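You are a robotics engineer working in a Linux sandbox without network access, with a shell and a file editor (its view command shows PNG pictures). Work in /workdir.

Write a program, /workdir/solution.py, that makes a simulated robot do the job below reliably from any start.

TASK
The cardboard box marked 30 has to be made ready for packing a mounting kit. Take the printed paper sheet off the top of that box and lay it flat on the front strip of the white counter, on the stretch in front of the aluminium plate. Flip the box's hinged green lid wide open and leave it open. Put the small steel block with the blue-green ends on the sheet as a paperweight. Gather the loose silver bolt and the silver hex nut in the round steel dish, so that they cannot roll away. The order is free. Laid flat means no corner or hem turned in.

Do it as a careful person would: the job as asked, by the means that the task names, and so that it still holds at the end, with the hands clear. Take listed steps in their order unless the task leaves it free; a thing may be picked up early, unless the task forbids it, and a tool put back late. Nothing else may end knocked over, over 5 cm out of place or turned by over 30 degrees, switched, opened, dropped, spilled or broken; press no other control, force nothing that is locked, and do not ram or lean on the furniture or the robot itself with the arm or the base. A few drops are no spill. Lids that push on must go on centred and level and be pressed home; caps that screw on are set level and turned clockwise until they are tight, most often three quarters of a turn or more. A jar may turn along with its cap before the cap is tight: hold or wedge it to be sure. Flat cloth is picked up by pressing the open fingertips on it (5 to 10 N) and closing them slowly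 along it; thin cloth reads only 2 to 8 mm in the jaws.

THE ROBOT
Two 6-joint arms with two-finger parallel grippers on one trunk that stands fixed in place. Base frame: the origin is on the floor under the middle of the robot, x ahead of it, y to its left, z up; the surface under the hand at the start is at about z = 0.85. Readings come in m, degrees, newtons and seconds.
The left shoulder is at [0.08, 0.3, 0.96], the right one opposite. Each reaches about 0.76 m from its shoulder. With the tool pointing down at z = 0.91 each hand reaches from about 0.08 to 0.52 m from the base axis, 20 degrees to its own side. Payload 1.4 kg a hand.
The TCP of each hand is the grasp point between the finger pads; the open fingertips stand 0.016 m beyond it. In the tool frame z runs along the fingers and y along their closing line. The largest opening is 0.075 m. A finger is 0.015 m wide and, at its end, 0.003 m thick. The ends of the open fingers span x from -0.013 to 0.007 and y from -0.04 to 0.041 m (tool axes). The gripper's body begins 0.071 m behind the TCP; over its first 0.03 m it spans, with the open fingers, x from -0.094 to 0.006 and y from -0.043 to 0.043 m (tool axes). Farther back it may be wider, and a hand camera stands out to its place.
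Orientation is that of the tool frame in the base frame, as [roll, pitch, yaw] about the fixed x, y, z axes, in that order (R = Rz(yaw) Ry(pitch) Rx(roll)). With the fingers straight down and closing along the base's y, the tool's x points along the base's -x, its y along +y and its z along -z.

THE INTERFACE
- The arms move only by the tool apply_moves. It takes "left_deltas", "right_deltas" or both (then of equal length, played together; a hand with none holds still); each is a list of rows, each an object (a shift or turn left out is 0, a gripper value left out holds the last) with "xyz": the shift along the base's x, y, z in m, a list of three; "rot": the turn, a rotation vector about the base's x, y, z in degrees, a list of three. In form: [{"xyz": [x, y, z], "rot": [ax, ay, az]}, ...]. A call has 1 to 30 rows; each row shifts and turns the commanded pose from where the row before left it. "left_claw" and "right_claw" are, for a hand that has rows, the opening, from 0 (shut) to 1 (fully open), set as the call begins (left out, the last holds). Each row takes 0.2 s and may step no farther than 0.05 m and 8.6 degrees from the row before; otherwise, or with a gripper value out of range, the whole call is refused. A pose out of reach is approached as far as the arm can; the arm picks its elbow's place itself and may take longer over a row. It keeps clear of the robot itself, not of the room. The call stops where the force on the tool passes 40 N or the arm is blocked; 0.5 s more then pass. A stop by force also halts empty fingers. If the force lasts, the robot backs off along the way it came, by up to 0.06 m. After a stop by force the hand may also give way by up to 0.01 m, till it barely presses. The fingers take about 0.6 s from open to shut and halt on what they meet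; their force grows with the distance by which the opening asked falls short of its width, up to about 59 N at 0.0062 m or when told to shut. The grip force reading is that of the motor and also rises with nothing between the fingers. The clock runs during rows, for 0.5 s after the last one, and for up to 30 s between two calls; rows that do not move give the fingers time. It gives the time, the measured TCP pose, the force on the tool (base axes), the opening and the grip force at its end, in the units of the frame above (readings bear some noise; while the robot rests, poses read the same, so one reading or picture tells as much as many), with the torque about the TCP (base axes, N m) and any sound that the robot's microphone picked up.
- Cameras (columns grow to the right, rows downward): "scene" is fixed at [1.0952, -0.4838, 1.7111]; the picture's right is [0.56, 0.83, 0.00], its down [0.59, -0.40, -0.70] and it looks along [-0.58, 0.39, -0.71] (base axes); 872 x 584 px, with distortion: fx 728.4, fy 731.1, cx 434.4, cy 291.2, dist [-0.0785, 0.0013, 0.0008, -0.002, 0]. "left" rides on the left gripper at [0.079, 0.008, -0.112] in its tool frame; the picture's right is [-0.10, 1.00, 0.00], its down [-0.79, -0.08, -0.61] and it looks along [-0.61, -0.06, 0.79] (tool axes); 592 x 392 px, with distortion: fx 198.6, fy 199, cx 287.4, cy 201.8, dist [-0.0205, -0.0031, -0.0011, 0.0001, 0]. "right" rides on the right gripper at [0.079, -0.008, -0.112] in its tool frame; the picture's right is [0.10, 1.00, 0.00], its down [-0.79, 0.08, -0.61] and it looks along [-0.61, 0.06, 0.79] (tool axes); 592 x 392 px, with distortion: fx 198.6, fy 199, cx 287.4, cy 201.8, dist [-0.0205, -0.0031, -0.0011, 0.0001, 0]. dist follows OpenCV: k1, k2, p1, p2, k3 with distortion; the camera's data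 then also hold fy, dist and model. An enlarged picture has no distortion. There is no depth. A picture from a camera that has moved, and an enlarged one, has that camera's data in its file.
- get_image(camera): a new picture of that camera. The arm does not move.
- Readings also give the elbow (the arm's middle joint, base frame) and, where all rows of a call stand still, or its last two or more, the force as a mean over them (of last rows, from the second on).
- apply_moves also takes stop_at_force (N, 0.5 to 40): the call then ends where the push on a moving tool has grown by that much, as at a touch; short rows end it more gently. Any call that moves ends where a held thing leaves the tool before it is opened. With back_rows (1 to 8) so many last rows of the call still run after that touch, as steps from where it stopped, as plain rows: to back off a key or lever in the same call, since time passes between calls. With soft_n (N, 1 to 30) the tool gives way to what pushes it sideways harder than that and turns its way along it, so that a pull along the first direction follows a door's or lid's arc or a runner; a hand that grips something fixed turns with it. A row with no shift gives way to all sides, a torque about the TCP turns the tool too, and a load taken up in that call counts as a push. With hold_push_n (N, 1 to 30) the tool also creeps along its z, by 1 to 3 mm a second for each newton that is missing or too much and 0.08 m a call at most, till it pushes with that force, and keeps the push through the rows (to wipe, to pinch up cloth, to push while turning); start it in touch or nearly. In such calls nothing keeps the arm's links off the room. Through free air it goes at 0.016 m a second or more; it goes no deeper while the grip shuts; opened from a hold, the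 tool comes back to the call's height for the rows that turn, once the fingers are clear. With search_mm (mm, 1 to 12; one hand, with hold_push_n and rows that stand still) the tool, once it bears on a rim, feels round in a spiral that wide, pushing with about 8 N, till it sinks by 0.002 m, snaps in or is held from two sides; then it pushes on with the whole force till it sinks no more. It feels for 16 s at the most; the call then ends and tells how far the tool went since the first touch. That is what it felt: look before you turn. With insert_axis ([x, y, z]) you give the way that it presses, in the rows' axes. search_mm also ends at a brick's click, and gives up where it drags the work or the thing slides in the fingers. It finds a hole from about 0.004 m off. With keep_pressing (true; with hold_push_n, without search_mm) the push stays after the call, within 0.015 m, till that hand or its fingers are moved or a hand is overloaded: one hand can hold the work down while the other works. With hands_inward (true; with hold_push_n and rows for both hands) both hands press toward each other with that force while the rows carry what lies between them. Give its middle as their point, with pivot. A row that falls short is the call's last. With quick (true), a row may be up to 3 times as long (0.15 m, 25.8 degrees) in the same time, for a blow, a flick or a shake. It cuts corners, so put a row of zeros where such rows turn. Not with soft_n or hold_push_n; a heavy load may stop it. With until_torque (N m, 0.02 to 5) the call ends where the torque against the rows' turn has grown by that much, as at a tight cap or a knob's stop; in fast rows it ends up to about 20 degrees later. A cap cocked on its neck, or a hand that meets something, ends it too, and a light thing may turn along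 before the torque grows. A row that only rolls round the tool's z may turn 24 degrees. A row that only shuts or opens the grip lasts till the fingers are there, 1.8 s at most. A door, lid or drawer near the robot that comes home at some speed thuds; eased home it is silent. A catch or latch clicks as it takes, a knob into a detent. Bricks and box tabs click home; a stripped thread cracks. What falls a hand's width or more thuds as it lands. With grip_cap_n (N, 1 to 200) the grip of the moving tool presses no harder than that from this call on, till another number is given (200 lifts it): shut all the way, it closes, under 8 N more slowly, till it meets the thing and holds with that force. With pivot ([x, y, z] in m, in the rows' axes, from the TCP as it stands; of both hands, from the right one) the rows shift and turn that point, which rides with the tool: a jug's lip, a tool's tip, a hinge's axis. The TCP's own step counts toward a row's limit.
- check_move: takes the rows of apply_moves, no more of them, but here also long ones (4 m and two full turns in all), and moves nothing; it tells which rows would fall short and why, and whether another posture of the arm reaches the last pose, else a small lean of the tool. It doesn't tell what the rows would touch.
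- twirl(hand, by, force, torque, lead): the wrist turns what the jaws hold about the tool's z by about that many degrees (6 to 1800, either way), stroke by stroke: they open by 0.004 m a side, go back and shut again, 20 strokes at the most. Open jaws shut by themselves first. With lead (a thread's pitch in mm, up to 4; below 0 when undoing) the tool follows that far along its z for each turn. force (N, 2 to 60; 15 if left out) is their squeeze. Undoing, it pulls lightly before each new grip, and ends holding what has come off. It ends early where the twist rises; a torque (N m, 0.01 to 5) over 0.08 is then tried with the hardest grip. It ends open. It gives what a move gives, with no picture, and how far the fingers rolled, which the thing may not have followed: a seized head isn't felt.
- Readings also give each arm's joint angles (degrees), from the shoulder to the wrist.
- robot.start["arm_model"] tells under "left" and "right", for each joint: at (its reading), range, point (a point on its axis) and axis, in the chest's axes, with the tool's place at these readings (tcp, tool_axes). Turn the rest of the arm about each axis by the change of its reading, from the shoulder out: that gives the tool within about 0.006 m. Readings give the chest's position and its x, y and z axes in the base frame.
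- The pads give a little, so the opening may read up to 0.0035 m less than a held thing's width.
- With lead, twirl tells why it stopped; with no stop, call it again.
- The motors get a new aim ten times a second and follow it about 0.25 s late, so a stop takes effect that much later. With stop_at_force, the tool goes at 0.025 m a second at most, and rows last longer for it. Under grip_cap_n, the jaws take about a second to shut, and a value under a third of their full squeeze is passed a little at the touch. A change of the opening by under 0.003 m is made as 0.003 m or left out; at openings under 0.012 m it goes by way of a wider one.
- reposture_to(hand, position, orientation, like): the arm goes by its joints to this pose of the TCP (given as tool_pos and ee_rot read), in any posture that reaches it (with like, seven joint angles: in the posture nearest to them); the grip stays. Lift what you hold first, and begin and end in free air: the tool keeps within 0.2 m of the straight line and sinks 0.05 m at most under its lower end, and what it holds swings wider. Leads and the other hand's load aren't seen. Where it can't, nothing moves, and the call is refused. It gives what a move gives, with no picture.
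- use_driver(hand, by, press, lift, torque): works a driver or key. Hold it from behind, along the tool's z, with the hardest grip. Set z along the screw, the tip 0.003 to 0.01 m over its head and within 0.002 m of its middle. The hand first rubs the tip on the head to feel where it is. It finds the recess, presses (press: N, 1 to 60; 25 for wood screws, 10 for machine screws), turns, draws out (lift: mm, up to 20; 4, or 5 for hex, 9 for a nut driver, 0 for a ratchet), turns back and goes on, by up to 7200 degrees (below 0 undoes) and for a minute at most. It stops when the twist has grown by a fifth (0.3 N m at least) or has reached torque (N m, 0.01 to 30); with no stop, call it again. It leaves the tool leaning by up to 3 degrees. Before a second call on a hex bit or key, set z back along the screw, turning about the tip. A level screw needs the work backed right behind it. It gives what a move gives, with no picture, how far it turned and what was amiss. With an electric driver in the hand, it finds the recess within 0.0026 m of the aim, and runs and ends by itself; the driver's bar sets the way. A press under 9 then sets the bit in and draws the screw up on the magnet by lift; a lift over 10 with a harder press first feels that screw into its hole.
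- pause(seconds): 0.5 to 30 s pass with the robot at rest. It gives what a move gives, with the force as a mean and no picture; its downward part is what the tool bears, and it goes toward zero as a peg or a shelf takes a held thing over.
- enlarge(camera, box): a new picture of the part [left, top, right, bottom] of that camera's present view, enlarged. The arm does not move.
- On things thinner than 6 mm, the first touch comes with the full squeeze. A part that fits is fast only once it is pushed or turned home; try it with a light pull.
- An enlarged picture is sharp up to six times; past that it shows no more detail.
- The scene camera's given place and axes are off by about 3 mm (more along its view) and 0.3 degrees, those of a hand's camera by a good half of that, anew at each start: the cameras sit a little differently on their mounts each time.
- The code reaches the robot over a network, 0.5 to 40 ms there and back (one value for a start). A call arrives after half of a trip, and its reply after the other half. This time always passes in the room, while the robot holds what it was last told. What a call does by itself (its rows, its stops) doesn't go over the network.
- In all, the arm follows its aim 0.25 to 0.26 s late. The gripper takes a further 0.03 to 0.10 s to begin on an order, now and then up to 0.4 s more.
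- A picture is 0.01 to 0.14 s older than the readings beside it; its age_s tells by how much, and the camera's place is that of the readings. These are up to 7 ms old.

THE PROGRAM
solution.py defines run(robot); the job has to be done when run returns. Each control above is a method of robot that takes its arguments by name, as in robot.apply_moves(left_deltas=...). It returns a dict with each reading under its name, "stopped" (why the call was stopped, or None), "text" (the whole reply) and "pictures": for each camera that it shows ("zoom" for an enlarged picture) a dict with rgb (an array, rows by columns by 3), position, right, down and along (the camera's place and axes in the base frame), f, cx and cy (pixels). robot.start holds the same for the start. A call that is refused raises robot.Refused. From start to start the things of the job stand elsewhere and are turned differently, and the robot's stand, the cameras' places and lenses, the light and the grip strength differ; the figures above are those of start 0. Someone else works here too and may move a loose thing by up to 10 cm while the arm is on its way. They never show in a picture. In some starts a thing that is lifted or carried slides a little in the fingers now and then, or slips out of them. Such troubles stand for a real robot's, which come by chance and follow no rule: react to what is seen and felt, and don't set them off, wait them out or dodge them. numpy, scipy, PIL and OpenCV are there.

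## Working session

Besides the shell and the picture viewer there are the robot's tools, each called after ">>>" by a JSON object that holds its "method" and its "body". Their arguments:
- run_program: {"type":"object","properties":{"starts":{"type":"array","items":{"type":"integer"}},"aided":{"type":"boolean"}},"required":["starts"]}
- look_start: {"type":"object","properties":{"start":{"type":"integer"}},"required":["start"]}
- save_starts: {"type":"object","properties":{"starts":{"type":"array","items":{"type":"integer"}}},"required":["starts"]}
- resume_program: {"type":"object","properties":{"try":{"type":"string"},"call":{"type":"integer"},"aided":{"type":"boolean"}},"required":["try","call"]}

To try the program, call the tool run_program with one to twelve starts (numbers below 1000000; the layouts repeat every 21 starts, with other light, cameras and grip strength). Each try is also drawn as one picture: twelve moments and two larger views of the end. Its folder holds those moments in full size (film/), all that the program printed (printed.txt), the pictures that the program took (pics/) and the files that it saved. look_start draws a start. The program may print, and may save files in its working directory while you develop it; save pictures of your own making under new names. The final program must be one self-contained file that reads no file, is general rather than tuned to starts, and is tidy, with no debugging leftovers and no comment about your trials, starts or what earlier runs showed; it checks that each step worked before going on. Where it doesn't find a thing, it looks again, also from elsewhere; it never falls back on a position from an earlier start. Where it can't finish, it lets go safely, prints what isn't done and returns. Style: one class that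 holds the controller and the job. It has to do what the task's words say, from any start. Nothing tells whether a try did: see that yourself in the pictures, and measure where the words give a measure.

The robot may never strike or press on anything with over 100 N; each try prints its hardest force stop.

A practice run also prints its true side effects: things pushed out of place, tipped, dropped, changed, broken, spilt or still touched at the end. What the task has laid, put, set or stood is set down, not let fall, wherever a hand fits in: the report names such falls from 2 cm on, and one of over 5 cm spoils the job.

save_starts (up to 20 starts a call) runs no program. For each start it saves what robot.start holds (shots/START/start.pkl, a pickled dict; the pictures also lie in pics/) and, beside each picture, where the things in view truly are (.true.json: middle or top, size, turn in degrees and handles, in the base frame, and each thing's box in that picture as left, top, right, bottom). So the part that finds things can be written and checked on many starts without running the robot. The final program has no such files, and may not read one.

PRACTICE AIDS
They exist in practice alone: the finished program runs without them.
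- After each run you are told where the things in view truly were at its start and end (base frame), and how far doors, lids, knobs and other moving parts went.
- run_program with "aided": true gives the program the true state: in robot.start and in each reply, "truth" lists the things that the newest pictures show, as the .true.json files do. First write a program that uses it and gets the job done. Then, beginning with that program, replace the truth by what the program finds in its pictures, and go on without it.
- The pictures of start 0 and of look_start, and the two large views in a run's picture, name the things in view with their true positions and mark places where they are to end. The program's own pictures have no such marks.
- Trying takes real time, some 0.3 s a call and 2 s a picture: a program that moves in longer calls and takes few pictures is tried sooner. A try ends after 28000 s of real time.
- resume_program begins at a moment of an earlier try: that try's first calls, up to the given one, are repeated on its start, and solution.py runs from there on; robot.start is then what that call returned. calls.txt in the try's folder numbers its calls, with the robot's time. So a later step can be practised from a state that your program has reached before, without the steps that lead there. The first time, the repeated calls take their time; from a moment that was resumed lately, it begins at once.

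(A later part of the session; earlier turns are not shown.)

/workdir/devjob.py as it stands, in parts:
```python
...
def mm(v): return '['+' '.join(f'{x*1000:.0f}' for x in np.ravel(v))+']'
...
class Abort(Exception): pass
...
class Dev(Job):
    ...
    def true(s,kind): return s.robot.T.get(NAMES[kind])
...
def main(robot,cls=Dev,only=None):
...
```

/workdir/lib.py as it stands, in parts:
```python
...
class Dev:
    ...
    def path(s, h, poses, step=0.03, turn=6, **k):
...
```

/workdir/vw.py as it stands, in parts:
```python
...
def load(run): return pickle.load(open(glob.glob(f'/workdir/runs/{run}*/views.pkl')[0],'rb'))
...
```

>>> {"method": "resume_program", "body": {"try": "059_start157", "call": 245, "aided": true}}

```text
start 157: the program ran to its end; ended at 320 s after 7 calls; force stops 0; side effects: none; picture: runs/062_start157/film.png
truly, at the start (base frame, m): printed paper sheet middle [0.695, 0.145, 0.918], its own corners [[0.641, 0.228, 0.918], [0.642, 0.063, 0.92], [0.749, 0.063, 0.918], [0.748, 0.228, 0.919]], 100% lying open; counter front strip top [0.455, 0.17, 0.85], turned -90.0 degrees; white cardboard box lid middle [0.691, 0.145, 0.916], turned to -0.0 degrees (shut 0.0, open 165.0); small sample block middle [0.531, 0.505, 0.859], turned -89.0 degrees; bolt middle [0.59, -0.051, 0.859], turned -47.0 degrees; parts dish top [0.407, -0.05, 0.864], turned -70.0 degrees; nut middle [0.497, 0.126, 0.854], turned -106.0 degrees; steel parts dish middle [0.407, -0.05, 0.871], turned -70.0 degrees; grey laptop network plug middle [0.645, -0.427, 0.862], turned 1.0 degrees; grey laptop ctrl key middle [0.672, -0.462, 0.873], slid to -0.0 (shut 0.0, open 0.002); dark laptop right key middle [0.721, 0.338, 0.868], slid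 to -0.0 (shut 0.0, open 0.002); dark laptop down key middle [0.72, 0.356, 0.868], slid to -0.0 (shut 0.0, open 0.002); dark laptop up key middle [0.72, 0.374, 0.868], slid to -0.0 (shut 0.0, open 0.002); grey laptop fn key middle [0.672, -0.482, 0.873], slid to -0.0 (shut 0.0, open 0.002); dark laptop left key middle [0.719, 0.392, 0.868], slid to -0.0 (shut 0.0, open 0.002); demo flyer middle [0.435, -0.63, 0.85], its own corners [[0.35, -0.727, 0.85], [0.498, -0.742, 0.85], [0.52, -0.533, 0.85], [0.372, -0.518, 0.85]], 100% lying open
truly, at the end (base frame, m): printed paper sheet middle [0.482, 0.121, 0.85], its own corners [[0.433, 0.207, 0.85], [0.424, 0.042, 0.852], [0.531, 0.036, 0.85], [0.54, 0.201, 0.851]], 100% lying open; counter front strip top [0.455, 0.17, 0.85], turned -90.0 degrees; white cardboard box lid middle [0.819, 0.147, 0.935], turned to 165.0 degrees (shut 0.0, open 165.0); small sample block middle [0.491, 0.108, 0.86], turned -136.0 degrees; bolt middle [0.428, -0.034, 0.873], turned -38.0 degrees; parts dish top [0.407, -0.05, 0.864], turned -70.0 degrees; nut middle [0.385, -0.053, 0.868], turned -134.0 degrees; steel parts dish middle [0.407, -0.05, 0.871], turned -70.0 degrees; large guide block middle [0.707, 0.144, 0.876], turned -86.0 degrees; white cardboard box middle [0.707, 0.144, 0.886], turned -88.0 degrees; dark laptop right key middle [0.721, 0.338, 0.868], slid to -0.0 (shut 0.0, open 0.002); dark laptop down key middle [0.72, 0.356, 0.868], slid to -0.0 (shut 0.0, open 0.002); suction tool middle [0.72, -0.092, 1.026], turned 87.0 degrees; dark laptop end key middle [0.74, 0.339, 0.868], slid to -0.0 (shut 0.0, open 0.002); dark laptop up key middle [0.72, 0.374, 0.868], slid to -0.0 (shut 0.0, open 0.002); dark laptop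 pgdn key middle [0.758, 0.339, 0.868], slid to -0.0 (shut 0.0, open 0.002)
truly, parts that move: white cardboard box lid turns from 0 (shut) to 165 (open) degrees: -0 at the start, -0 to 165 on the way, 165 at the end; grey laptop ctrl key slides from 0 (shut) to 2 (open) mm: -0 at the start, -0 to -0 on the way, -0 at the end; dark laptop right key slides from 0 (shut) to 2 (open) mm: -0 at the start, -0 to -0 on the way, -0 at the end; dark laptop down key slides from 0 (shut) to 2 (open) mm: -0 at the start, -0 to -0 on the way, -0 at the end; dark laptop up key slides from 0 (shut) to 2 (open) mm: -0 at the start, -0 to -0 on the way, -0 at the end; grey laptop fn key slides from 0 (shut) to 2 (open) mm: -0 at the start, -0 to -0 on the way, -0 at the end; dark laptop left key slides from 0 (shut) to 2 (open) mm: -0 at the start, -0 to -0 on the way, -0 at the end; dark laptop end key slides from 0 (shut) to 2 (open) mm: -0 at the start, -0 to -0 on the way, -0 at the end
309.9 [0.4818, 0.1199, 0.8677] 0.0496 50.5 [-2.4, 1.4, 0.4] [([0.491, 0.108, 0.86], -136.0, 1)]
311.2 [0.482, 0.1199, 0.8677] 0.0496 21.9 [-0.4, 0.2, 0.3] [([0.491, 0.108, 0.86], -136.0, 1)]
312.6 [0.482, 0.1199, 0.8678] 0.0496 21.6 [-0.8, 1.1, 0.1] [([0.491, 0.108, 0.86], -136.0, 1)]
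313.9 [0.482, 0.1199, 0.8678] 0.0496 21.6 [-0.4, 1.0, -0.7] [([0.491, 0.108, 0.86], -136.0, 1)]
315.2 [0.4818, 0.1198, 0.8677] 0.05 2.1 [-0.2, 1.2, 0.3] [([0.491, 0.108, 0.86], -136.0, 0)]
316.6 [0.4815, 0.1201, 0.8676] 0.053 0.1 [0.7, -0.6, -0.5] [([0.491, 0.108, 0.86], -136.0, 0)]
318.1 [0.481, 0.1202, 0.8677] 0.0612 0.0 [-1.7, 0.4, 0.6] [([0.491, 0.108, 0.86], -136.0, 0)]
319.6 [0.4778, 0.1218, 0.9073] 0.0612 0.1 [-1.4, 1.2, -2.9] [([0.491, 0.108, 0.86], -136.0, 0)]
```

```bash
cd /workdir; ls -la runs/061_start157/film runs/062_start157/film; cat runs/061_start157/calls.txt | tail -8
```

```text
runs/061_start157/film:
total 3320
drwxr-xr-x 2 agent agent   4096 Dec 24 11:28 .
drwxr-xr-x 3 agent agent   4096 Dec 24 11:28 ..
-rw-r--r-- 1 agent agent 282373 Jan  1  1970 00_309s.png
-rw-r--r-- 1 agent agent 282373 Jan  1  1970 01_309s.png
-rw-r--r-- 1 agent agent 282373 Jan  1  1970 02_309s.png
-rw-r--r-- 1 agent agent 282373 Jan  1  1970 03_309s.png
-rw-r--r-- 1 agent agent 282373 Jan  1  1970 04_309s.png
-rw-r--r-- 1 agent agent 282373 Jan  1  1970 05_309s.png
-rw-r--r-- 1 agent agent 282066 Jan  1  1970 06_317s.png
-rw-r--r-- 1 agent agent 282066 Jan  1  1970 07_317s.png
-rw-r--r-- 1 agent agent 282066 Jan  1  1970 08_317s.png
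-rw-r--r-- 1 agent agent 282066 Jan  1  1970 09_317s.png
-rw-r--r-- 1 agent agent 282066 Jan  1  1970 10_317s.png
-rw-r--r-- 1 agent agent 282066 Jan  1  1970 11_317s.png

runs/062_start157/film:
total 3320
drwxr-xr-x 2 agent agent   4096 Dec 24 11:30 .
drwxr-xr-x 3 agent agent   4096 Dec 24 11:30 ..
-rw-r--r-- 1 agent agent 282373 Jan  1  1970 00_309s.png
-rw-r--r-- 1 agent agent 282373 Jan  1  1970 01_309s.png
-rw-r--r-- 1 agent agent 282373 Jan  1  1970 02_309s.png
-rw-r--r-- 1 agent agent 282373 Jan  1  1970 03_309s.png
-rw-r--r-- 1 agent agent 282373 Jan  1  1970 04_309s.png
-rw-r--r-- 1 agent agent 282373 Jan  1  1970 05_309s.png
-rw-r--r-- 1 agent agent 282183 Jan  1  1970 06_320s.png
-rw-r--r-- 1 agent agent 282183 Jan  1  1970 07_320s.png
-rw-r--r-- 1 agent agent 282183 Jan  1  1970 08_320s.png
-rw-r--r-- 1 agent agent 282183 Jan  1  1970 09_320s.png
-rw-r--r-- 1 agent agent 282183 Jan  1  1970 10_320s.png
-rw-r--r-- 1 agent agent 282183 Jan  1  1970 11_320s.png
243 308.5 s apply_moves
244 309.2 s apply_moves
245 309.9 s apply_moves
246 311.2 s apply_moves
247 312.6 s apply_moves
248 313.9 s apply_moves
249 315.4 s apply_moves
250 316.9 s apply_moves
```

View /workdir/runs/061_start157/film.png

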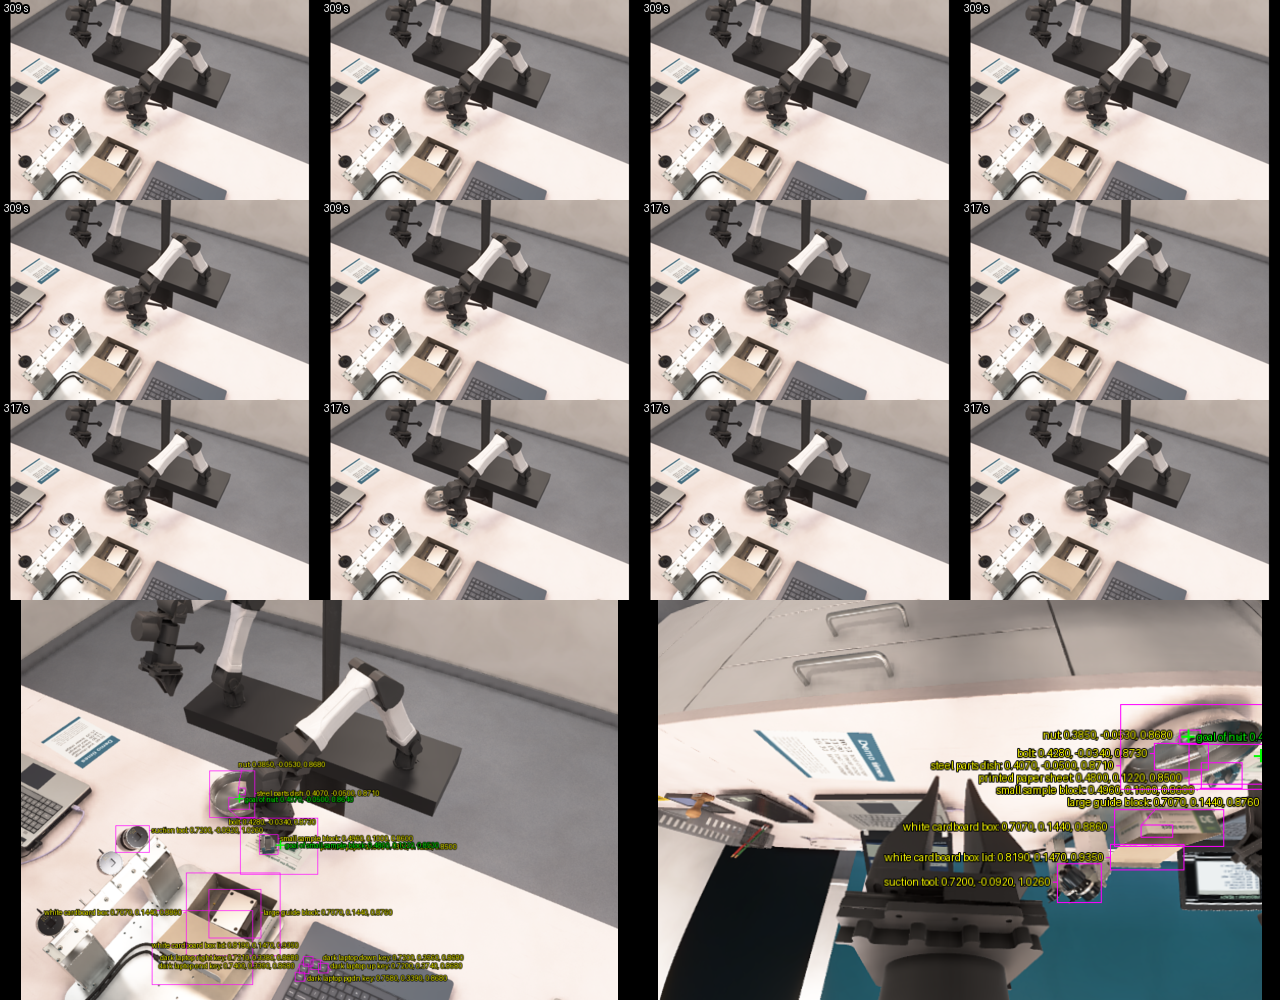

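```bash
cd /workdir; cat > solution.py <<'EOF'
import time
def run(robot):
    def show(r): print(r.get('clock'),r.get('left_tool_pos'),r.get('left_opening'),r.get('left_finger_force'),r.get('left_contact_force'),[(t['centre'],t['yaw'],t['tilt'],t['foot_top_z']) for t in r['truth'] if 'sample' in t['name']],[l for l in r['text'].splitlines() if 'sound' in l.lower() or 'thud' in l.lower()])
    show(robot.start); w=robot.start['left_opening']
    show(robot.apply_moves(left_deltas=[{"xyz":[0,0,0]}]*4,left_claw=(w-0.0025)/0.075))
    r=robot.apply_moves(left_deltas=[{"xyz":[0,0,0]}]*1,left_claw=(w+0.0006)/0.075); show(r); print(r['text'])
    for i in range(4):
        show(robot.enlarge(camera='left',box=[180,150,400,330])); time.sleep(0.05)
EOF
```

```text
(no output)
```

>>> {"method": "resume_program", "body": {"try": "059_start157", "call": 245, "aided": true}}

```text
start 157: the program ran to its end; ended at 313 s after 6 calls; force stops 0; side effects: sample small tipped; sample small is still touched; picture: runs/063_start157/film.png
truly, at the start (base frame, m): printed paper sheet middle [0.695, 0.145, 0.918], its own corners [[0.641, 0.228, 0.918], [0.642, 0.063, 0.92], [0.749, 0.063, 0.918], [0.748, 0.228, 0.919]], 100% lying open; counter front strip top [0.455, 0.17, 0.85], turned -90.0 degrees; white cardboard box lid middle [0.691, 0.145, 0.916], turned to -0.0 degrees (shut 0.0, open 165.0); small sample block middle [0.531, 0.505, 0.859], turned -89.0 degrees; bolt middle [0.59, -0.051, 0.859], turned -47.0 degrees; parts dish top [0.407, -0.05, 0.864], turned -70.0 degrees; nut middle [0.497, 0.126, 0.854], turned -106.0 degrees; steel parts dish middle [0.407, -0.05, 0.871], turned -70.0 degrees; grey laptop network plug middle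 [0.645, -0.427, 0.862], turned 1.0 degrees; grey laptop ctrl key middle [0.672, -0.462, 0.873], slid to -0.0 (shut 0.0, open 0.002); dark laptop right key middle [0.721, 0.338, 0.868], slid to -0.0 (shut 0.0, open 0.002); dark laptop down key middle [0.72, 0.356, 0.868], slid to -0.0 (shut 0.0, open 0.002); dark laptop up key middle [0.72, 0.374, 0.868], slid to -0.0 (shut 0.0, open 0.002); grey laptop fn key middle [0.672, -0.482, 0.873], slid to -0.0 (shut 0.0, open 0.002); dark laptop left key middle [0.719, 0.392, 0.868], slid to -0.0 (shut 0.0, open 0.002); demo flyer middle [0.435, -0.63, 0.85], its own corners [[0.35, -0.727, 0.85], [0.498, -0.742, 0.85], [0.52, -0.533, 0.85], [0.372, -0.518, 0.85]], 100% lying open
truly, at the end (base frame, m): printed paper sheet middle [0.48, 0.122, 0.85], its own corners [[0.429, 0.206, 0.85], [0.424, 0.041, 0.852], [0.531, 0.038, 0.85], [0.536, 0.203, 0.851]], 100% lying open; counter front strip top [0.455, 0.17, 0.85], turned -90.0 degrees; white cardboard box lid middle [0.819, 0.147, 0.935], turned to 165.0 degrees (shut 0.0, open 165.0); small sample block middle [0.496, 0.1, 0.86], turned -146.0 degrees; bolt middle [0.428, -0.034, 0.873], turned -38.0 degrees; parts dish top [0.407, -0.05, 0.864], turned -70.0 degrees; nut middle [0.385, -0.053, 0.868], turned -134.0 degrees; steel parts dish middle [0.407, -0.05, 0.871], turned -70.0 degrees; large guide block middle [0.707, 0.144, 0.876], turned -86.0 degrees; white cardboard box middle [0.707, 0.144, 0.886], turned -88.0 degrees; dark laptop right key middle [0.721, 0.338, 0.868], slid to -0.0 (shut 0.0, open 0.002); dark laptop down key middle [0.72, 0.356, 0.868], slid to -0.0 (shut 0.0, open 0.002); dark laptop end key middle [0.74, 0.339, 0.868], slid to -0.0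 (shut 0.0, open 0.002); dark laptop up key middle [0.72, 0.374, 0.868], slid to -0.0 (shut 0.0, open 0.002); suction tool middle [0.72, -0.092, 1.026], turned 87.0 degrees; dark laptop pgdn key middle [0.758, 0.339, 0.868], slid to -0.0 (shut 0.0, open 0.002)
truly, parts that move: white cardboard box lid turns from 0 (shut) to 165 (open) degrees: -0 at the start, -0 to 165 on the way, 165 at the end; grey laptop ctrl key slides from 0 (shut) to 2 (open) mm: -0 at the start, -0 to -0 on the way, -0 at the end; dark laptop right key slides from 0 (shut) to 2 (open) mm: -0 at the start, -0 to -0 on the way, -0 at the end; dark laptop down key slides from 0 (shut) to 2 (open) mm: -0 at the start, -0 to -0 on the way, -0 at the end; dark laptop up key slides from 0 (shut) to 2 (open) mm: -0 at the start, -0 to -0 on the way, -0 at the end; grey laptop fn key slides from 0 (shut) to 2 (open) mm: -0 at the start, -0 to -0 on the way, -0 at the end; dark laptop left key slides from 0 (shut) to 2 (open) mm: -0 at the start, -0 to -0 on the way, -0 at the end; dark laptop end key slides from 0 (shut) to 2 (open) mm: -0 at the start, -0 to -0 on the way, -0 at the end
309.9 [0.4818, 0.1199, 0.8677] 0.0496 50.5 [-2.4, 1.4, 0.4] [([0.491, 0.108, 0.86], -136.0, 1, [0.85, 0.87])] []
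311.2 [0.482, 0.1199, 0.8677] 0.0496 21.9 [-0.4, 0.2, 0.3] [([0.491, 0.108, 0.86], -136.0, 1, [0.85, 0.87])] []
312.5 [0.4821, 0.1199, 0.8679] 0.0503 3.6 [-0.2, 0.8, 0.0] [([0.496, 0.1, 0.86], -146.0, 179, [0.85, 0.87])] []
clock: 312.5
left_tool_pos: [0.4821, 0.1199, 0.8679]
left_ee_rot: [-178.9, 25.5, 133.1]
left_contact_force: [-0.2, 0.8, 0.0]
left_mean force: [0.34, 0.37, -0.07]
left_torque: [-0.03, -0.07, -0.02]
left_opening: 0.0503
left_finger_force: 3.6
left_joint angles: [21.0, 32.7, 0.0, 88.9, 35.7, 78.1, -23.8]
left_elbow: [0.2119, 0.242, 1.182]
right_tool_pos: [0.2678, -0.3582, 1.0205]
right_ee_rot: [179.6, 24.3, 163.7]
right_contact_force: [-0.5, 0.8, -0.2]
right_mean force: [0.42, -0.25, 0.16]
right_torque: [-0.01, -0.03, -0.03]
right_opening: 0.0204
right_finger_force: 0.0
right_joint angles: [-15.9, -24.4, 0.0, 115.0, 65.0, 89.8, 0.4]
right_elbow: [-0.0261, -0.2759, 1.2001]
left joints allow a turn about the tool's z of: [90.0, -140.0]
chest position: [0.0002, -0.0, 0.9602]
chest axes: [[1.0, 0.0, 0.0], [0.0, 1.0, 0.0], [0.0, 0.0, 1.0]]
stops so far: 1, the hardest at 40 N
None None None None None [([0.496, 0.1, 0.86], -146.0, 179, [0.85, 0.87])] []
None None None None None [([0.496, 0.1, 0.86], -146.0, 179, [0.85, 0.87])] []
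None None None None None [([0.496, 0.1, 0.86], -146.0, 179, [0.85, 0.87])] []
None None None None None [([0.496, 0.1, 0.86], -146.0, 179, [0.85, 0.87])] []
```

```bash
cd /workdir; ls runs/063_start157/pics; python3 - <<'EOF'
import glob,cv2,numpy as np,pickle
f=sorted(glob.glob('runs/063_start157/pics/*zoom*.png'))
a=cv2.imread(f[0]); print(a.shape)
V=pickle.load(open('runs/059_start157/views.pkl','rb'))
ims=[a]
for v in V:
    if v['n'] in (216,227) or v['n']>252 and v.get('kind')=='block':
        ims.append(cv2.imdecode(v['jpg'],1)[...,::-1]); print(v['n'],v['camera'],ims[-1].shape)
ims=[cv2.resize(i,(600,400)) for i in ims[:4]]
while len(ims)<4: ims.append(ims[0]*0)
cv2.imwrite('tmp/a.png',np.vstack([np.hstack(ims[:2]),np.hstack(ims[2:])]))
EOF
```

```text
284_zoom.json
284_zoom.png
285_zoom.json
285_zoom.png
286_zoom.json
286_zoom.png
287_zoom.json
287_zoom.png
(393, 592, 3)
216 scene (583, 872, 3)
227 left (393, 592, 3)
255 scene (583, 872, 3)
256 scene (583, 872, 3)
257 scene (583, 872, 3)
258 scene (583, 872, 3)
259 scene (583, 872, 3)
260 scene (583, 872, 3)
262 left (393, 592, 3)
263 left (393, 592, 3)
271 scene (583, 872, 3)
272 scene (583, 872, 3)
273 scene (583, 872, 3)
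274 scene (583, 872, 3)
275 scene (583, 872, 3)
276 scene (583, 872, 3)
278 left (393, 592, 3)
279 left (393, 592, 3)
```

View /workdir/tmp/a.png

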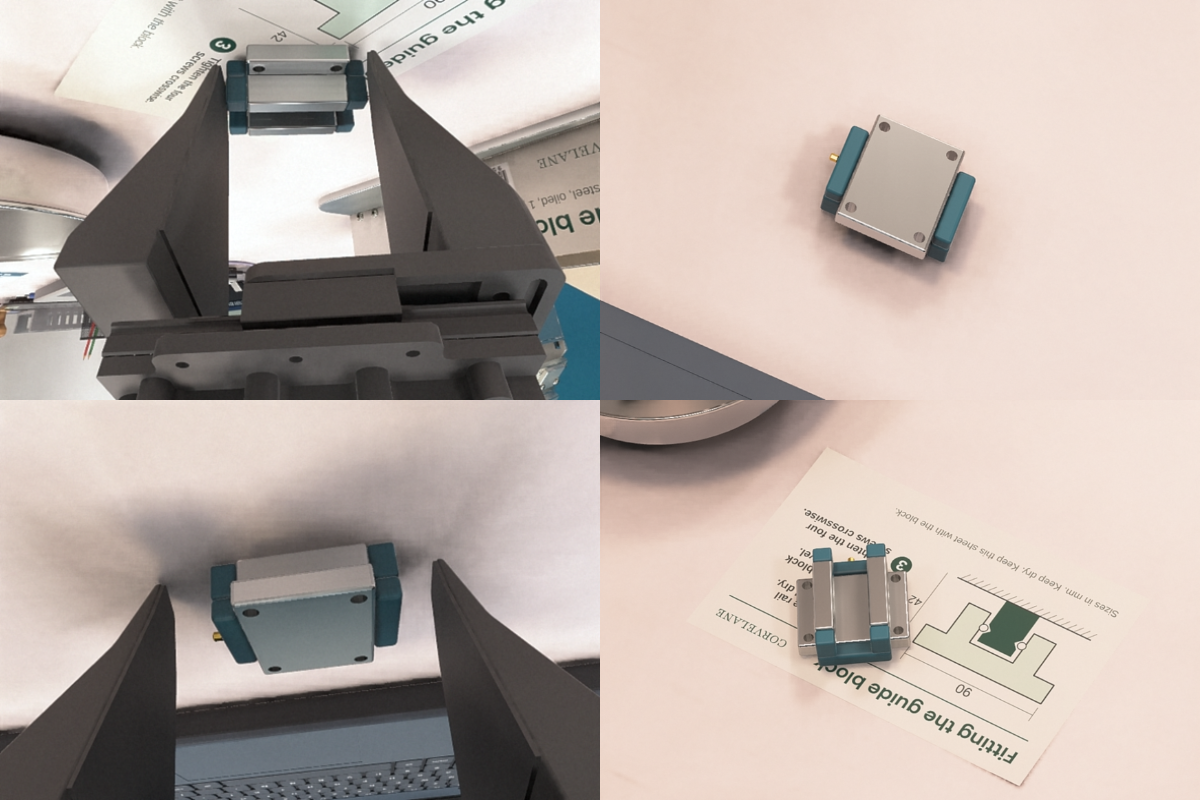

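```bash
cd /workdir
cat > solution.py <<'EOF'
import numpy as np,time
N=130
def run(robot):
    H='left'; t0=time.time(); rng=np.random.default_rng(1)
    def blk(r):
        t=[t for t in r['truth'] if 'sample' in t['name']][0]; return np.array(t['centre']),t['yaw'],t['tilt'],t['foot_top_z']
    def go(rows,claw): return robot.apply_moves(**{H+'_deltas':rows,H+'_claw':claw})
    def row(xyz=(0,0,0),rot=(0,0,0)): return {'xyz':list(map(float,xyz)),'rot':list(map(float,rot))}
    r=robot.start; w=r[H+'_opening']; home=blk(r)[0]; off=home-r[H+'_tool_pos']; rot=np.zeros(3); z0=r[H+'_tool_pos'][2]
    f=open('cyc.txt','w'); kicks=0; tilts=[]
    for i in range(N):
        new=rng.uniform(-1,1,3)*[2,2,3]; d=(new-rot)/2; rot=new
        back=np.clip((home-blk(r)[0])*[1,1,0],-0.004,0.004)/2
        r=go([row()]*3+[row([back[0],back[1],0.015],d)]*2+[row([0,0,-0.0127])]*3+[row(),row([0,0,0.008])],0)
        a=blk(r); pa=r[H+'_tool_pos']; wa=r[H+'_opening']
        s=np.clip((a[0]-off-pa)*[1,1,0],-0.003,0.003)
        r=go([row(),row(s)],(w+0.008)/0.075)
        b=blk(r); kick=np.linalg.norm(b[0]-a[0])>0.0045 or abs((b[1]-a[1]+90)%180-90)>4 or abs(b[2]-a[2])>20
        tilts.append(min(a[2],180-a[2]))
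        print(i,pa,wa,a,b,'KICK'*int(kick),file=f,flush=True)
        if kick: kicks+=1; print(i,a,b)
        if wa<0.04 or time.time()-t0>2400: break
    print('cycles',i+1,'kicks',kicks,'tilts',np.bincount(np.int32(tilts)),'real',time.time()-t0)
EOF
```

```text
(no output)
```

>>> {"method": "resume_program", "body": {"try": "059_start157", "call": 245, "aided": true}}

```text
start 157: the program ran to its end; ended at 333 s after 12 calls; force stops 0; side effects: none; picture: runs/064_start157/film.png
truly, at the start (base frame, m): printed paper sheet middle [0.695, 0.145, 0.918], its own corners [[0.641, 0.228, 0.918], [0.642, 0.063, 0.92], [0.749, 0.063, 0.918], [0.748, 0.228, 0.919]], 100% lying open; counter front strip top [0.455, 0.17, 0.85], turned -90.0 degrees; white cardboard box lid middle [0.691, 0.145, 0.916], turned to -0.0 degrees (shut 0.0, open 165.0); small sample block middle [0.531, 0.505, 0.859], turned -89.0 degrees; bolt middle [0.59, -0.051, 0.859], turned -47.0 degrees; parts dish top [0.407, -0.05, 0.864], turned -70.0 degrees; nut middle [0.497, 0.126, 0.854], turned -106.0 degrees; steel parts dish middle [0.407, -0.05, 0.871], turned -70.0 degrees; grey laptop network plug middle [0.645, -0.427, 0.862], turned 1.0 degrees; grey laptop ctrl key middle [0.672, -0.462, 0.873], slid to -0.0 (shut 0.0, open 0.002); dark laptop right key middle [0.721, 0.338, 0.868], slid to -0.0 (shut 0.0, open 0.002); dark laptop down key middle [0.72, 0.356, 0.868], slid to -0.0 (shut 0.0, open 0.002); dark laptop up key middle [0.72, 0.374, 0.868], slid to -0.0 (shut 0.0, open 0.002); grey laptop fn key middle [0.672, -0.482, 0.873], slid to -0.0 (shut 0.0, open 0.002); dark laptop left key middle [0.719, 0.392, 0.868], slid to -0.0 (shut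 0.0, open 0.002); demo flyer middle [0.435, -0.63, 0.85], its own corners [[0.35, -0.727, 0.85], [0.498, -0.742, 0.85], [0.52, -0.533, 0.85], [0.372, -0.518, 0.85]], 100% lying open
truly, at the end (base frame, m): printed paper sheet middle [0.491, 0.112, 0.85], its own corners [[0.434, 0.192, 0.85], [0.442, 0.027, 0.852], [0.549, 0.032, 0.85], [0.541, 0.197, 0.851]], 100% lying open; counter front strip top [0.455, 0.17, 0.85], turned -90.0 degrees; white cardboard box lid middle [0.819, 0.147, 0.935], turned to 165.0 degrees (shut 0.0, open 165.0); small sample block middle [0.5, 0.098, 0.86], turned -140.0 degrees; bolt middle [0.428, -0.034, 0.873], turned -38.0 degrees; parts dish top [0.407, -0.05, 0.864], turned -70.0 degrees; nut middle [0.385, -0.053, 0.868], turned -134.0 degrees; steel parts dish middle [0.407, -0.05, 0.871], turned -70.0 degrees; large guide block middle [0.707, 0.144, 0.876], turned -86.0 degrees; white cardboard box middle [0.707, 0.144, 0.886], turned -88.0 degrees; dark laptop right key middle [0.721, 0.338, 0.868], slid to -0.0 (shut 0.0, open 0.002); dark laptop down key middle [0.72, 0.356, 0.868], slid to -0.0 (shut 0.0, open 0.002); dark laptop end key middle [0.74, 0.339, 0.868], slid to -0.0 (shut 0.0, open 0.002); dark laptop up key middle [0.72, 0.374, 0.868], slid to -0.0 (shut 0.0, open 0.002); dark laptop pgdn key middle [0.758, 0.339, 0.868], slid to -0.0 (shut 0.0, open 0.002); suction tool middle [0.72, -0.092, 1.026], turned 87.0 degrees
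truly, parts that move: white cardboard box lid turns from 0 (shut) to 165 (open) degrees: -0 at the start, -0 to 165 on the way, 165 at the end; grey laptop ctrl key slides from 0 (shut) to 2 (open) mm: -0 at the start, -0 to -0 on the way, -0 at the end; dark laptop right key slides from 0 (shut) to 2 (open) mm: -0 at the start, -0 to -0 on the way, -0 at the end; dark laptop down key slides from 0 (shut) to 2 (open) mm: -0 at the start, -0 to -0 on the way, -0 at the end; dark laptop up key slides from 0 (shut) to 2 (open) mm: -0 at the start, -0 to -0 on the way, -0 at the end; grey laptop fn key slides from 0 (shut) to 2 (open) mm: -0 at the start, -0 to -0 on the way, -0 at the end; dark laptop left key slides from 0 (shut) to 2 (open) mm: -0 at the start, -0 to -0 on the way, -0 at the end; dark laptop end key slides from 0 (shut) to 2 (open) mm: -0 at the start, -0 to -0 on the way, -0 at the end
0 (array([0.49 , 0.105, 0.86 ]), -138.0, 2, [0.85, 0.87]) (array([0.494, 0.102, 0.86 ]), -136.0, 0, [0.85, 0.869])
1 (array([0.494, 0.104, 0.861]), -134.0, 3, [0.849, 0.872]) (array([0.495, 0.105, 0.86 ]), -142.0, 0, [0.85, 0.869])
cycles 6 kicks 2 tilts [0 2 1 3] real 77.07484221458435
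```

```bash
cd /workdir; sed 's/array//g' runs/064_start157/cyc.txt; tail -14 runs/064_start157/calls.txt | tr '\n' ' '
```

```text
0 [0.4823, 0.1188, 0.8684] 0.0496 (([0.49 , 0.105, 0.86 ]), -138.0, 2, [0.85, 0.87]) (([0.494, 0.102, 0.86 ]), -136.0, 0, [0.85, 0.869]) KICK
1 [0.4798, 0.1205, 0.8676] 0.0496 (([0.494, 0.104, 0.861]), -134.0, 3, [0.849, 0.872]) (([0.495, 0.105, 0.86 ]), -142.0, 0, [0.85, 0.869]) KICK
2 [0.4794, 0.1214, 0.8673] 0.0496 (([0.493, 0.102, 0.86 ]), -140.0, 1, [0.85, 0.87]) (([0.493, 0.101, 0.86 ]), -140.0, 0, [0.85, 0.869]) 
3 [0.4788, 0.1204, 0.8677] 0.0496 (([0.493, 0.098, 0.861]), -139.0, 3, [0.849, 0.872]) (([0.494, 0.101, 0.86 ]), -142.0, 0, [0.85, 0.869]) 
4 [0.4794, 0.121, 0.8685] 0.0496 (([0.494, 0.099, 0.86 ]), -141.0, 1, [0.85, 0.87]) (([0.493, 0.097, 0.86 ]), -137.0, 0, [0.85, 0.869]) 
5 [0.4801, 0.1235, 0.8669] 0.0347 (([0.5  , 0.098, 0.861]), -140.0, 3, [0.849, 0.872]) (([0.5  , 0.098, 0.86 ]), -140.0, 0, [0.85, 0.869]) 
244 309.2 s apply_moves 245 309.9 s apply_moves 246 312.4 s apply_moves 247 313.4 s apply_moves 248 316.1 s apply_moves 249 317.2 s apply_moves 250 320.0 s apply_moves 251 321.1 s apply_moves 252 323.8 s apply_moves 253 324.9 s apply_moves 254 327.7 s apply_moves 255 328.8 s apply_moves 256 331.5 s apply_moves 257 332.6 s apply_moves 
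```

```bash
cd /workdir; cat > solution.py <<'EOF'
import numpy as np,time
N=60
def run(robot):
    H='left'; t0=time.time(); rng=np.random.default_rng(1)
    def blk(r):
        t=[t for t in r['truth'] if 'sample' in t['name']][0]; return np.array(t['centre']),t['yaw'],t['tilt']
    def go(rows,claw): return robot.apply_moves(**{H+'_deltas':rows,H+'_claw':claw})
    def row(xyz=(0,0,0),rot=(0,0,0)): return {'xyz':list(map(float,xyz)),'rot':list(map(float,rot))}
    r=robot.start; w=r[H+'_opening']; home=blk(r)[0]; off=(home-r[H+'_tool_pos'])*0.7; rot=np.zeros(3)
    f=open('cyc.txt','w'); out={}
    for i in range(N):
        v=i%3
        new=rng.uniform(-1,1,3)*[2,2,1]; d=(new-rot)/2; rot=new
        back=np.clip((home-blk(r)[0])*[1,1,0],-0.008,0.008)/2
        r=go([row()]*3+[row([back[0],back[1],0.015],d)]*2+[row([0,0,-0.0127])]*3+[row()]+[row([0,0,0.008])]*(v!=2),0)
        a=blk(r); pa=r[H+'_tool_pos']; wa=r[H+'_opening']; m=a
        if v==1:
            go([row()],(wa-0.0025)/0.075); r=go([row()],(wa+0.0006)/0.075); m=blk(r)
        if v==2:
            r=go([row(),row(),row([0,0,-0.004]),row()],(wa-0.0006)/0.075); m=blk(r)
        g=r[H+'_finger_force']
        r=go([row()],(w+0.02)/0.075); b=blk(r)
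        s=np.clip((b[0]-off-r[H+'_tool_pos'])*[1,1,0],-0.008,0.008)+[0,0,0.012*(v==2)]
        r=go([row(s)],(w+0.02)/0.075)
        e=(round(1000*np.linalg.norm(b[0]-a[0])),int((b[1]-a[1]+90)%180-90))
        out.setdefault(v,[]).append(f'{a[2]}>{m[2]}>{b[2]}:{e[0]}/{e[1]}')
        print(i,v,pa,wa,g,a,m,b,file=f,flush=True)
        if wa<0.04 or time.time()-t0>2400: break
    for v in out: print(v,' '.join(out[v]))
    print('cycles',i+1,'real',time.time()-t0)
EOF
```

```text
(no output)
```

>>> {"method": "resume_program", "body": {"try": "059_start157", "call": 245, "aided": true}}

```text
start 157: the program crashed; ended at 373 s after 46 calls; force stops 0; side effects: sample small is still touched; picture: runs/065_start157/film.png
truly, at the start (base frame, m): printed paper sheet middle [0.695, 0.145, 0.918], its own corners [[0.641, 0.228, 0.918], [0.642, 0.063, 0.92], [0.749, 0.063, 0.918], [0.748, 0.228, 0.919]], 100% lying open; counter front strip top [0.455, 0.17, 0.85], turned -90.0 degrees; white cardboard box lid middle [0.691, 0.145, 0.916], turned to -0.0 degrees (shut 0.0, open 165.0); small sample block middle [0.531, 0.505, 0.859], turned -89.0 degrees; bolt middle [0.59, -0.051, 0.859], turned -47.0 degrees; parts dish top [0.407, -0.05, 0.864], turned -70.0 degrees; nut middle [0.497, 0.126, 0.854], turned -106.0 degrees; steel parts dish middle [0.407, -0.05, 0.871], turned -70.0 degrees; grey laptop network plug middle [0.645, -0.427, 0.862], turned 1.0 degrees; grey laptop ctrl key middle [0.672, -0.462, 0.873], slid to -0.0 (shut 0.0, open 0.002); dark laptop right key middle [0.721, 0.338, 0.868], slid to -0.0 (shut 0.0, open 0.002); dark laptop down key middle [0.72, 0.356, 0.868], slid to -0.0 (shut 0.0, open 0.002); dark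 laptop up key middle [0.72, 0.374, 0.868], slid to -0.0 (shut 0.0, open 0.002); grey laptop fn key middle [0.672, -0.482, 0.873], slid to -0.0 (shut 0.0, open 0.002); dark laptop left key middle [0.719, 0.392, 0.868], slid to -0.0 (shut 0.0, open 0.002); demo flyer middle [0.435, -0.63, 0.85], its own corners [[0.35, -0.727, 0.85], [0.498, -0.742, 0.85], [0.52, -0.533, 0.85], [0.372, -0.518, 0.85]], 100% lying open
truly, at the end (base frame, m): printed paper sheet middle [0.492, 0.118, 0.85], its own corners [[0.454, 0.209, 0.85], [0.425, 0.046, 0.852], [0.531, 0.028, 0.85], [0.559, 0.19, 0.851]], 100% lying open; counter front strip top [0.455, 0.17, 0.85], turned -90.0 degrees; white cardboard box lid middle [0.819, 0.147, 0.935], turned to 165.0 degrees (shut 0.0, open 165.0); small sample block middle [0.502, 0.116, 0.86], turned -131.0 degrees; bolt middle [0.428, -0.034, 0.873], turned -38.0 degrees; parts dish top [0.407, -0.05, 0.864], turned -70.0 degrees; nut middle [0.385, -0.053, 0.868], turned -134.0 degrees; steel parts dish middle [0.407, -0.05, 0.871], turned -70.0 degrees; large guide block middle [0.707, 0.144, 0.876], turned -86.0 degrees; white cardboard box middle [0.707, 0.144, 0.886], turned -88.0 degrees; dark laptop right key middle [0.721, 0.338, 0.868], slid to -0.0 (shut 0.0, open 0.002); suction tool middle [0.72, -0.092, 1.026], turned 87.0 degrees; dark laptop down key middle [0.72, 0.356, 0.868], slid to -0.0 (shut 0.0, open 0.002); dark laptop end key middle [0.74, 0.339, 0.868], slid to -0.0 (shut 0.0, open 0.002); dark laptop up key middle [0.72, 0.374, 0.868], slid to -0.0 (shut 0.0, open 0.002); dark laptop pgdn key middle [0.758, 0.339, 0.868], slid to -0.0 (shut 0.0, open 0.002)
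truly, parts that move: white cardboard box lid turns from 0 (shut) to 165 (open) degrees: -0 at the start, -0 to 165 on the way, 165 at the end; grey laptop ctrl key slides from 0 (shut) to 2 (open) mm: -0 at the start, -0 to -0 on the way, -0 at the end; dark laptop right key slides from 0 (shut) to 2 (open) mm: -0 at the start, -0 to -0 on the way, -0 at the end; dark laptop down key slides from 0 (shut) to 2 (open) mm: -0 at the start, -0 to -0 on the way, -0 at the end; dark laptop up key slides from 0 (shut) to 2 (open) mm: -0 at the start, -0 to -0 on the way, -0 at the end; grey laptop fn key slides from 0 (shut) to 2 (open) mm: -0 at the start, -0 to -0 on the way, -0 at the end; dark laptop left key slides from 0 (shut) to 2 (open) mm: -0 at the start, -0 to -0 on the way, -0 at the end; dark laptop end key slides from 0 (shut) to 2 (open) mm: -0 at the start, -0 to -0 on the way, -0 at the end
Traceback (most recent call last):
  File "solution.py", line 20, in run
    r=go([row(),row(),row([0,0,-0.004]),row()],(wa-0.0006)/0.075); m=blk(r)
  File "solution.py", line 7, in go
    def go(rows,claw): return robot.apply_moves(**{H+'_deltas':rows,H+'_claw':claw})
                              ~~~~~~~~~~~~~~~~~^^^^^^^^^^^^^^^^^^^^^^^^^^^^^^^^^^^^^
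Refused: -0.008 is not a number from 0 to 1
```

```bash
cd /workdir; sed 's/array//g; s/  */ /g; s/[()]//g' runs/065_start157/cyc.txt
```

```text
0 0 [0.4816, 0.1187, 0.8681] 0.0496 51.2 [0.491, 0.106, 0.86 ], -137.0, 1 [0.491, 0.106, 0.86 ], -137.0, 1 [0.491, 0.106, 0.86 ], -137.0, 0
1 1 [0.4878, 0.1151, 0.868] 0.0496 5.2 [0.494, 0.106, 0.86 ], -137.0, 3 [0.495, 0.105, 0.86 ], -134.0, 1 [0.495, 0.105, 0.86 ], -134.0, 0
2 2 [0.4868, 0.115, 0.8672] 0.0496 8.7 [0.495, 0.103, 0.86 ], -137.0, 1 [0.496, 0.102, 0.86 ], -137.0, 0 [0.494, 0.101, 0.86 ], -137.0, 0
3 0 [0.4828, 0.1177, 0.8658] 0.0496 51.5 [0.491, 0.103, 0.86 ], -140.0, 3 [0.491, 0.103, 0.86 ], -140.0, 3 [0.489, 0.103, 0.86 ], -137.0, 0
4 1 [0.4844, 0.1151, 0.866] 0.0496 1.0 [0.492, 0.102, 0.86 ], -137.0, 0 [0.492, 0.102, 0.86 ], -137.0, 0 [0.492, 0.102, 0.86 ], -137.0, 0
5 2 [0.4889, 0.115, 0.8674] 0.0496 7.8 [0.496, 0.104, 0.861], -137.0, 4 [0.497, 0.104, 0.86 ], -137.0, 1 [0.497, 0.104, 0.86 ], -138.0, 0
6 0 [0.4816, 0.1183, 0.8648] 0.0496 51.2 [0.492, 0.102, 0.86 ], -138.0, 1 [0.492, 0.102, 0.86 ], -138.0, 1 [0.492, 0.102, 0.86 ], -137.0, 0
7 1 [0.4848, 0.1155, 0.8677] 0.0496 2.2 [0.491, 0.103, 0.86 ], -137.0, 1 [0.491, 0.103, 0.86 ], -137.0, 0 [0.491, 0.103, 0.86 ], -137.0, 0
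8 2 [0.4894, 0.117, 0.8683] 0.0496 7.1 [0.497, 0.107, 0.86 ], -137.0, 1 [0.498, 0.106, 0.86 ], -136.0, 0 [0.498, 0.106, 0.86 ], -137.0, 0
9 0 [0.4814, 0.1164, 0.8666] 0.0496 50.4 [0.491, 0.102, 0.861], -136.0, 4 [0.491, 0.102, 0.861], -136.0, 4 [0.49 , 0.102, 0.86 ], -136.0, 0
10 1 [0.4864, 0.1149, 0.8679] 0.0496 1.3 [0.492, 0.104, 0.86 ], -137.0, 1 [0.491, 0.104, 0.86 ], -137.0, 1 [0.492, 0.104, 0.86 ], -137.0, 0
```

```bash
cd /workdir; cat > cyc.py <<'EOF'
import sys; sys.path.insert(0,'/workdir')
import devjob,job,numpy as np,time
N=70; VARS=(0,2)
class Cyc(devjob.Dev):
    def release(s,hand):
        if s.held.get(hand)!='block' or s.lid<150 or s.now[hand+'_opening']<0.04: return super().release(hand)
        robot=s.robot; H=hand; t0=time.time(); rng=np.random.default_rng(1)
        def blk():
            t=s.true('block'); return np.array(t['centre']),t['yaw'],t['tilt']
        def go(rows,claw):
            r=robot.apply_moves(**{H+'_deltas':rows,H+'_claw':float(np.clip(claw/0.075,0,1))}); return r
        def row(xyz=(0,0,0),rot=(0,0,0)): return {'xyz':list(map(float,xyz)),'rot':list(map(float,rot))}
        r=s.now; w=r[H+'_opening']; home=blk()[0]; off=home-r[H+'_tool_pos']; rot=np.zeros(3); z0=r[H+'_tool_pos'][2]
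        f=open('cyc.txt','w'); cnt={v:[0,0] for v in VARS}; bad=0; print('first tilt',blk()[2],'width',w)
        for i in range(N):
            v=VARS[i%len(VARS)]
            new=rng.uniform(-1,1,3)*[2,2,0.5]; d=(new-rot)/2; rot=new
            back=np.clip((home-blk()[0])*[1,1,0],-0.008,0.008)/2
            r=go([row()]*2*(i>0)+[row([back[0],back[1],0.014],d)]*2+[row([0,0,-0.018])]*2+[row()]+[row([0,0,0.008])]*(v!=2),0)
            a=m=blk(); pa=r[H+'_tool_pos']; wa=r[H+'_opening']
            if wa<w-0.006 or r['stopped']:
                bad+=1; r=go([row()]*2,0.075); print(i,'lost',wa,r['stopped'],a,file=f,flush=True)
                if bad>6: break
                r=go([row([0,0,0.025])],0.075)
                e=blk()[0]-off-r[H+'_tool_pos']; r=go([row(e*[1,1,0]),row([0,0,e[2]/2-0.003]),row([0,0,e[2]/2-0.003])],0.075)
                r=go([row([0,0,0.004])],w+0.016); continue
            if v==2:
                r=go([row(),row([0,0,-0.004]),row()],wa-0.0006); m=blk()
            g=r[H+'_finger_force']
            r=go([row()],w+0.016); b=blk()
            e=np.clip((b[0]-off-r[H+'_tool_pos'])*[1,1,0],-0.008,0.008)
            if v==2 or np.linalg.norm(e)>0.003: r=go([row(e*(np.linalg.norm(e)>0.002)+[0,0,0.012*(v==2)])],w+0.016)
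            kick=np.linalg.norm(b[0]-a[0])>0.005 or abs(b[2]-a[2])>20 or abs((b[1]-a[1]+45)%90-45)>9
            cnt[v][0]+=1; cnt[v][1]+=int(kick)
            line=f'{i} {v} {pa} {wa} {g} '+' > '.join(f'{devjob.mm(x[0])} {x[1]} {x[2]}' for x in (a,m,b))
            print(line,'KICK'*int(kick),file=f,flush=True)
            if kick: print(line)
            if time.time()-t0>1200: break
        print('cycles',cnt,'lost',bad,'real %.0f'%(time.time()-t0))
        raise devjob.Abort()
EOF
cat > solution.py <<'EOF'
import sys; sys.path.insert(0,'/workdir')
import devjob,cyc
def run(robot): devjob.main(robot,cyc.Cyc)
EOF
```

```text
(no output)
```

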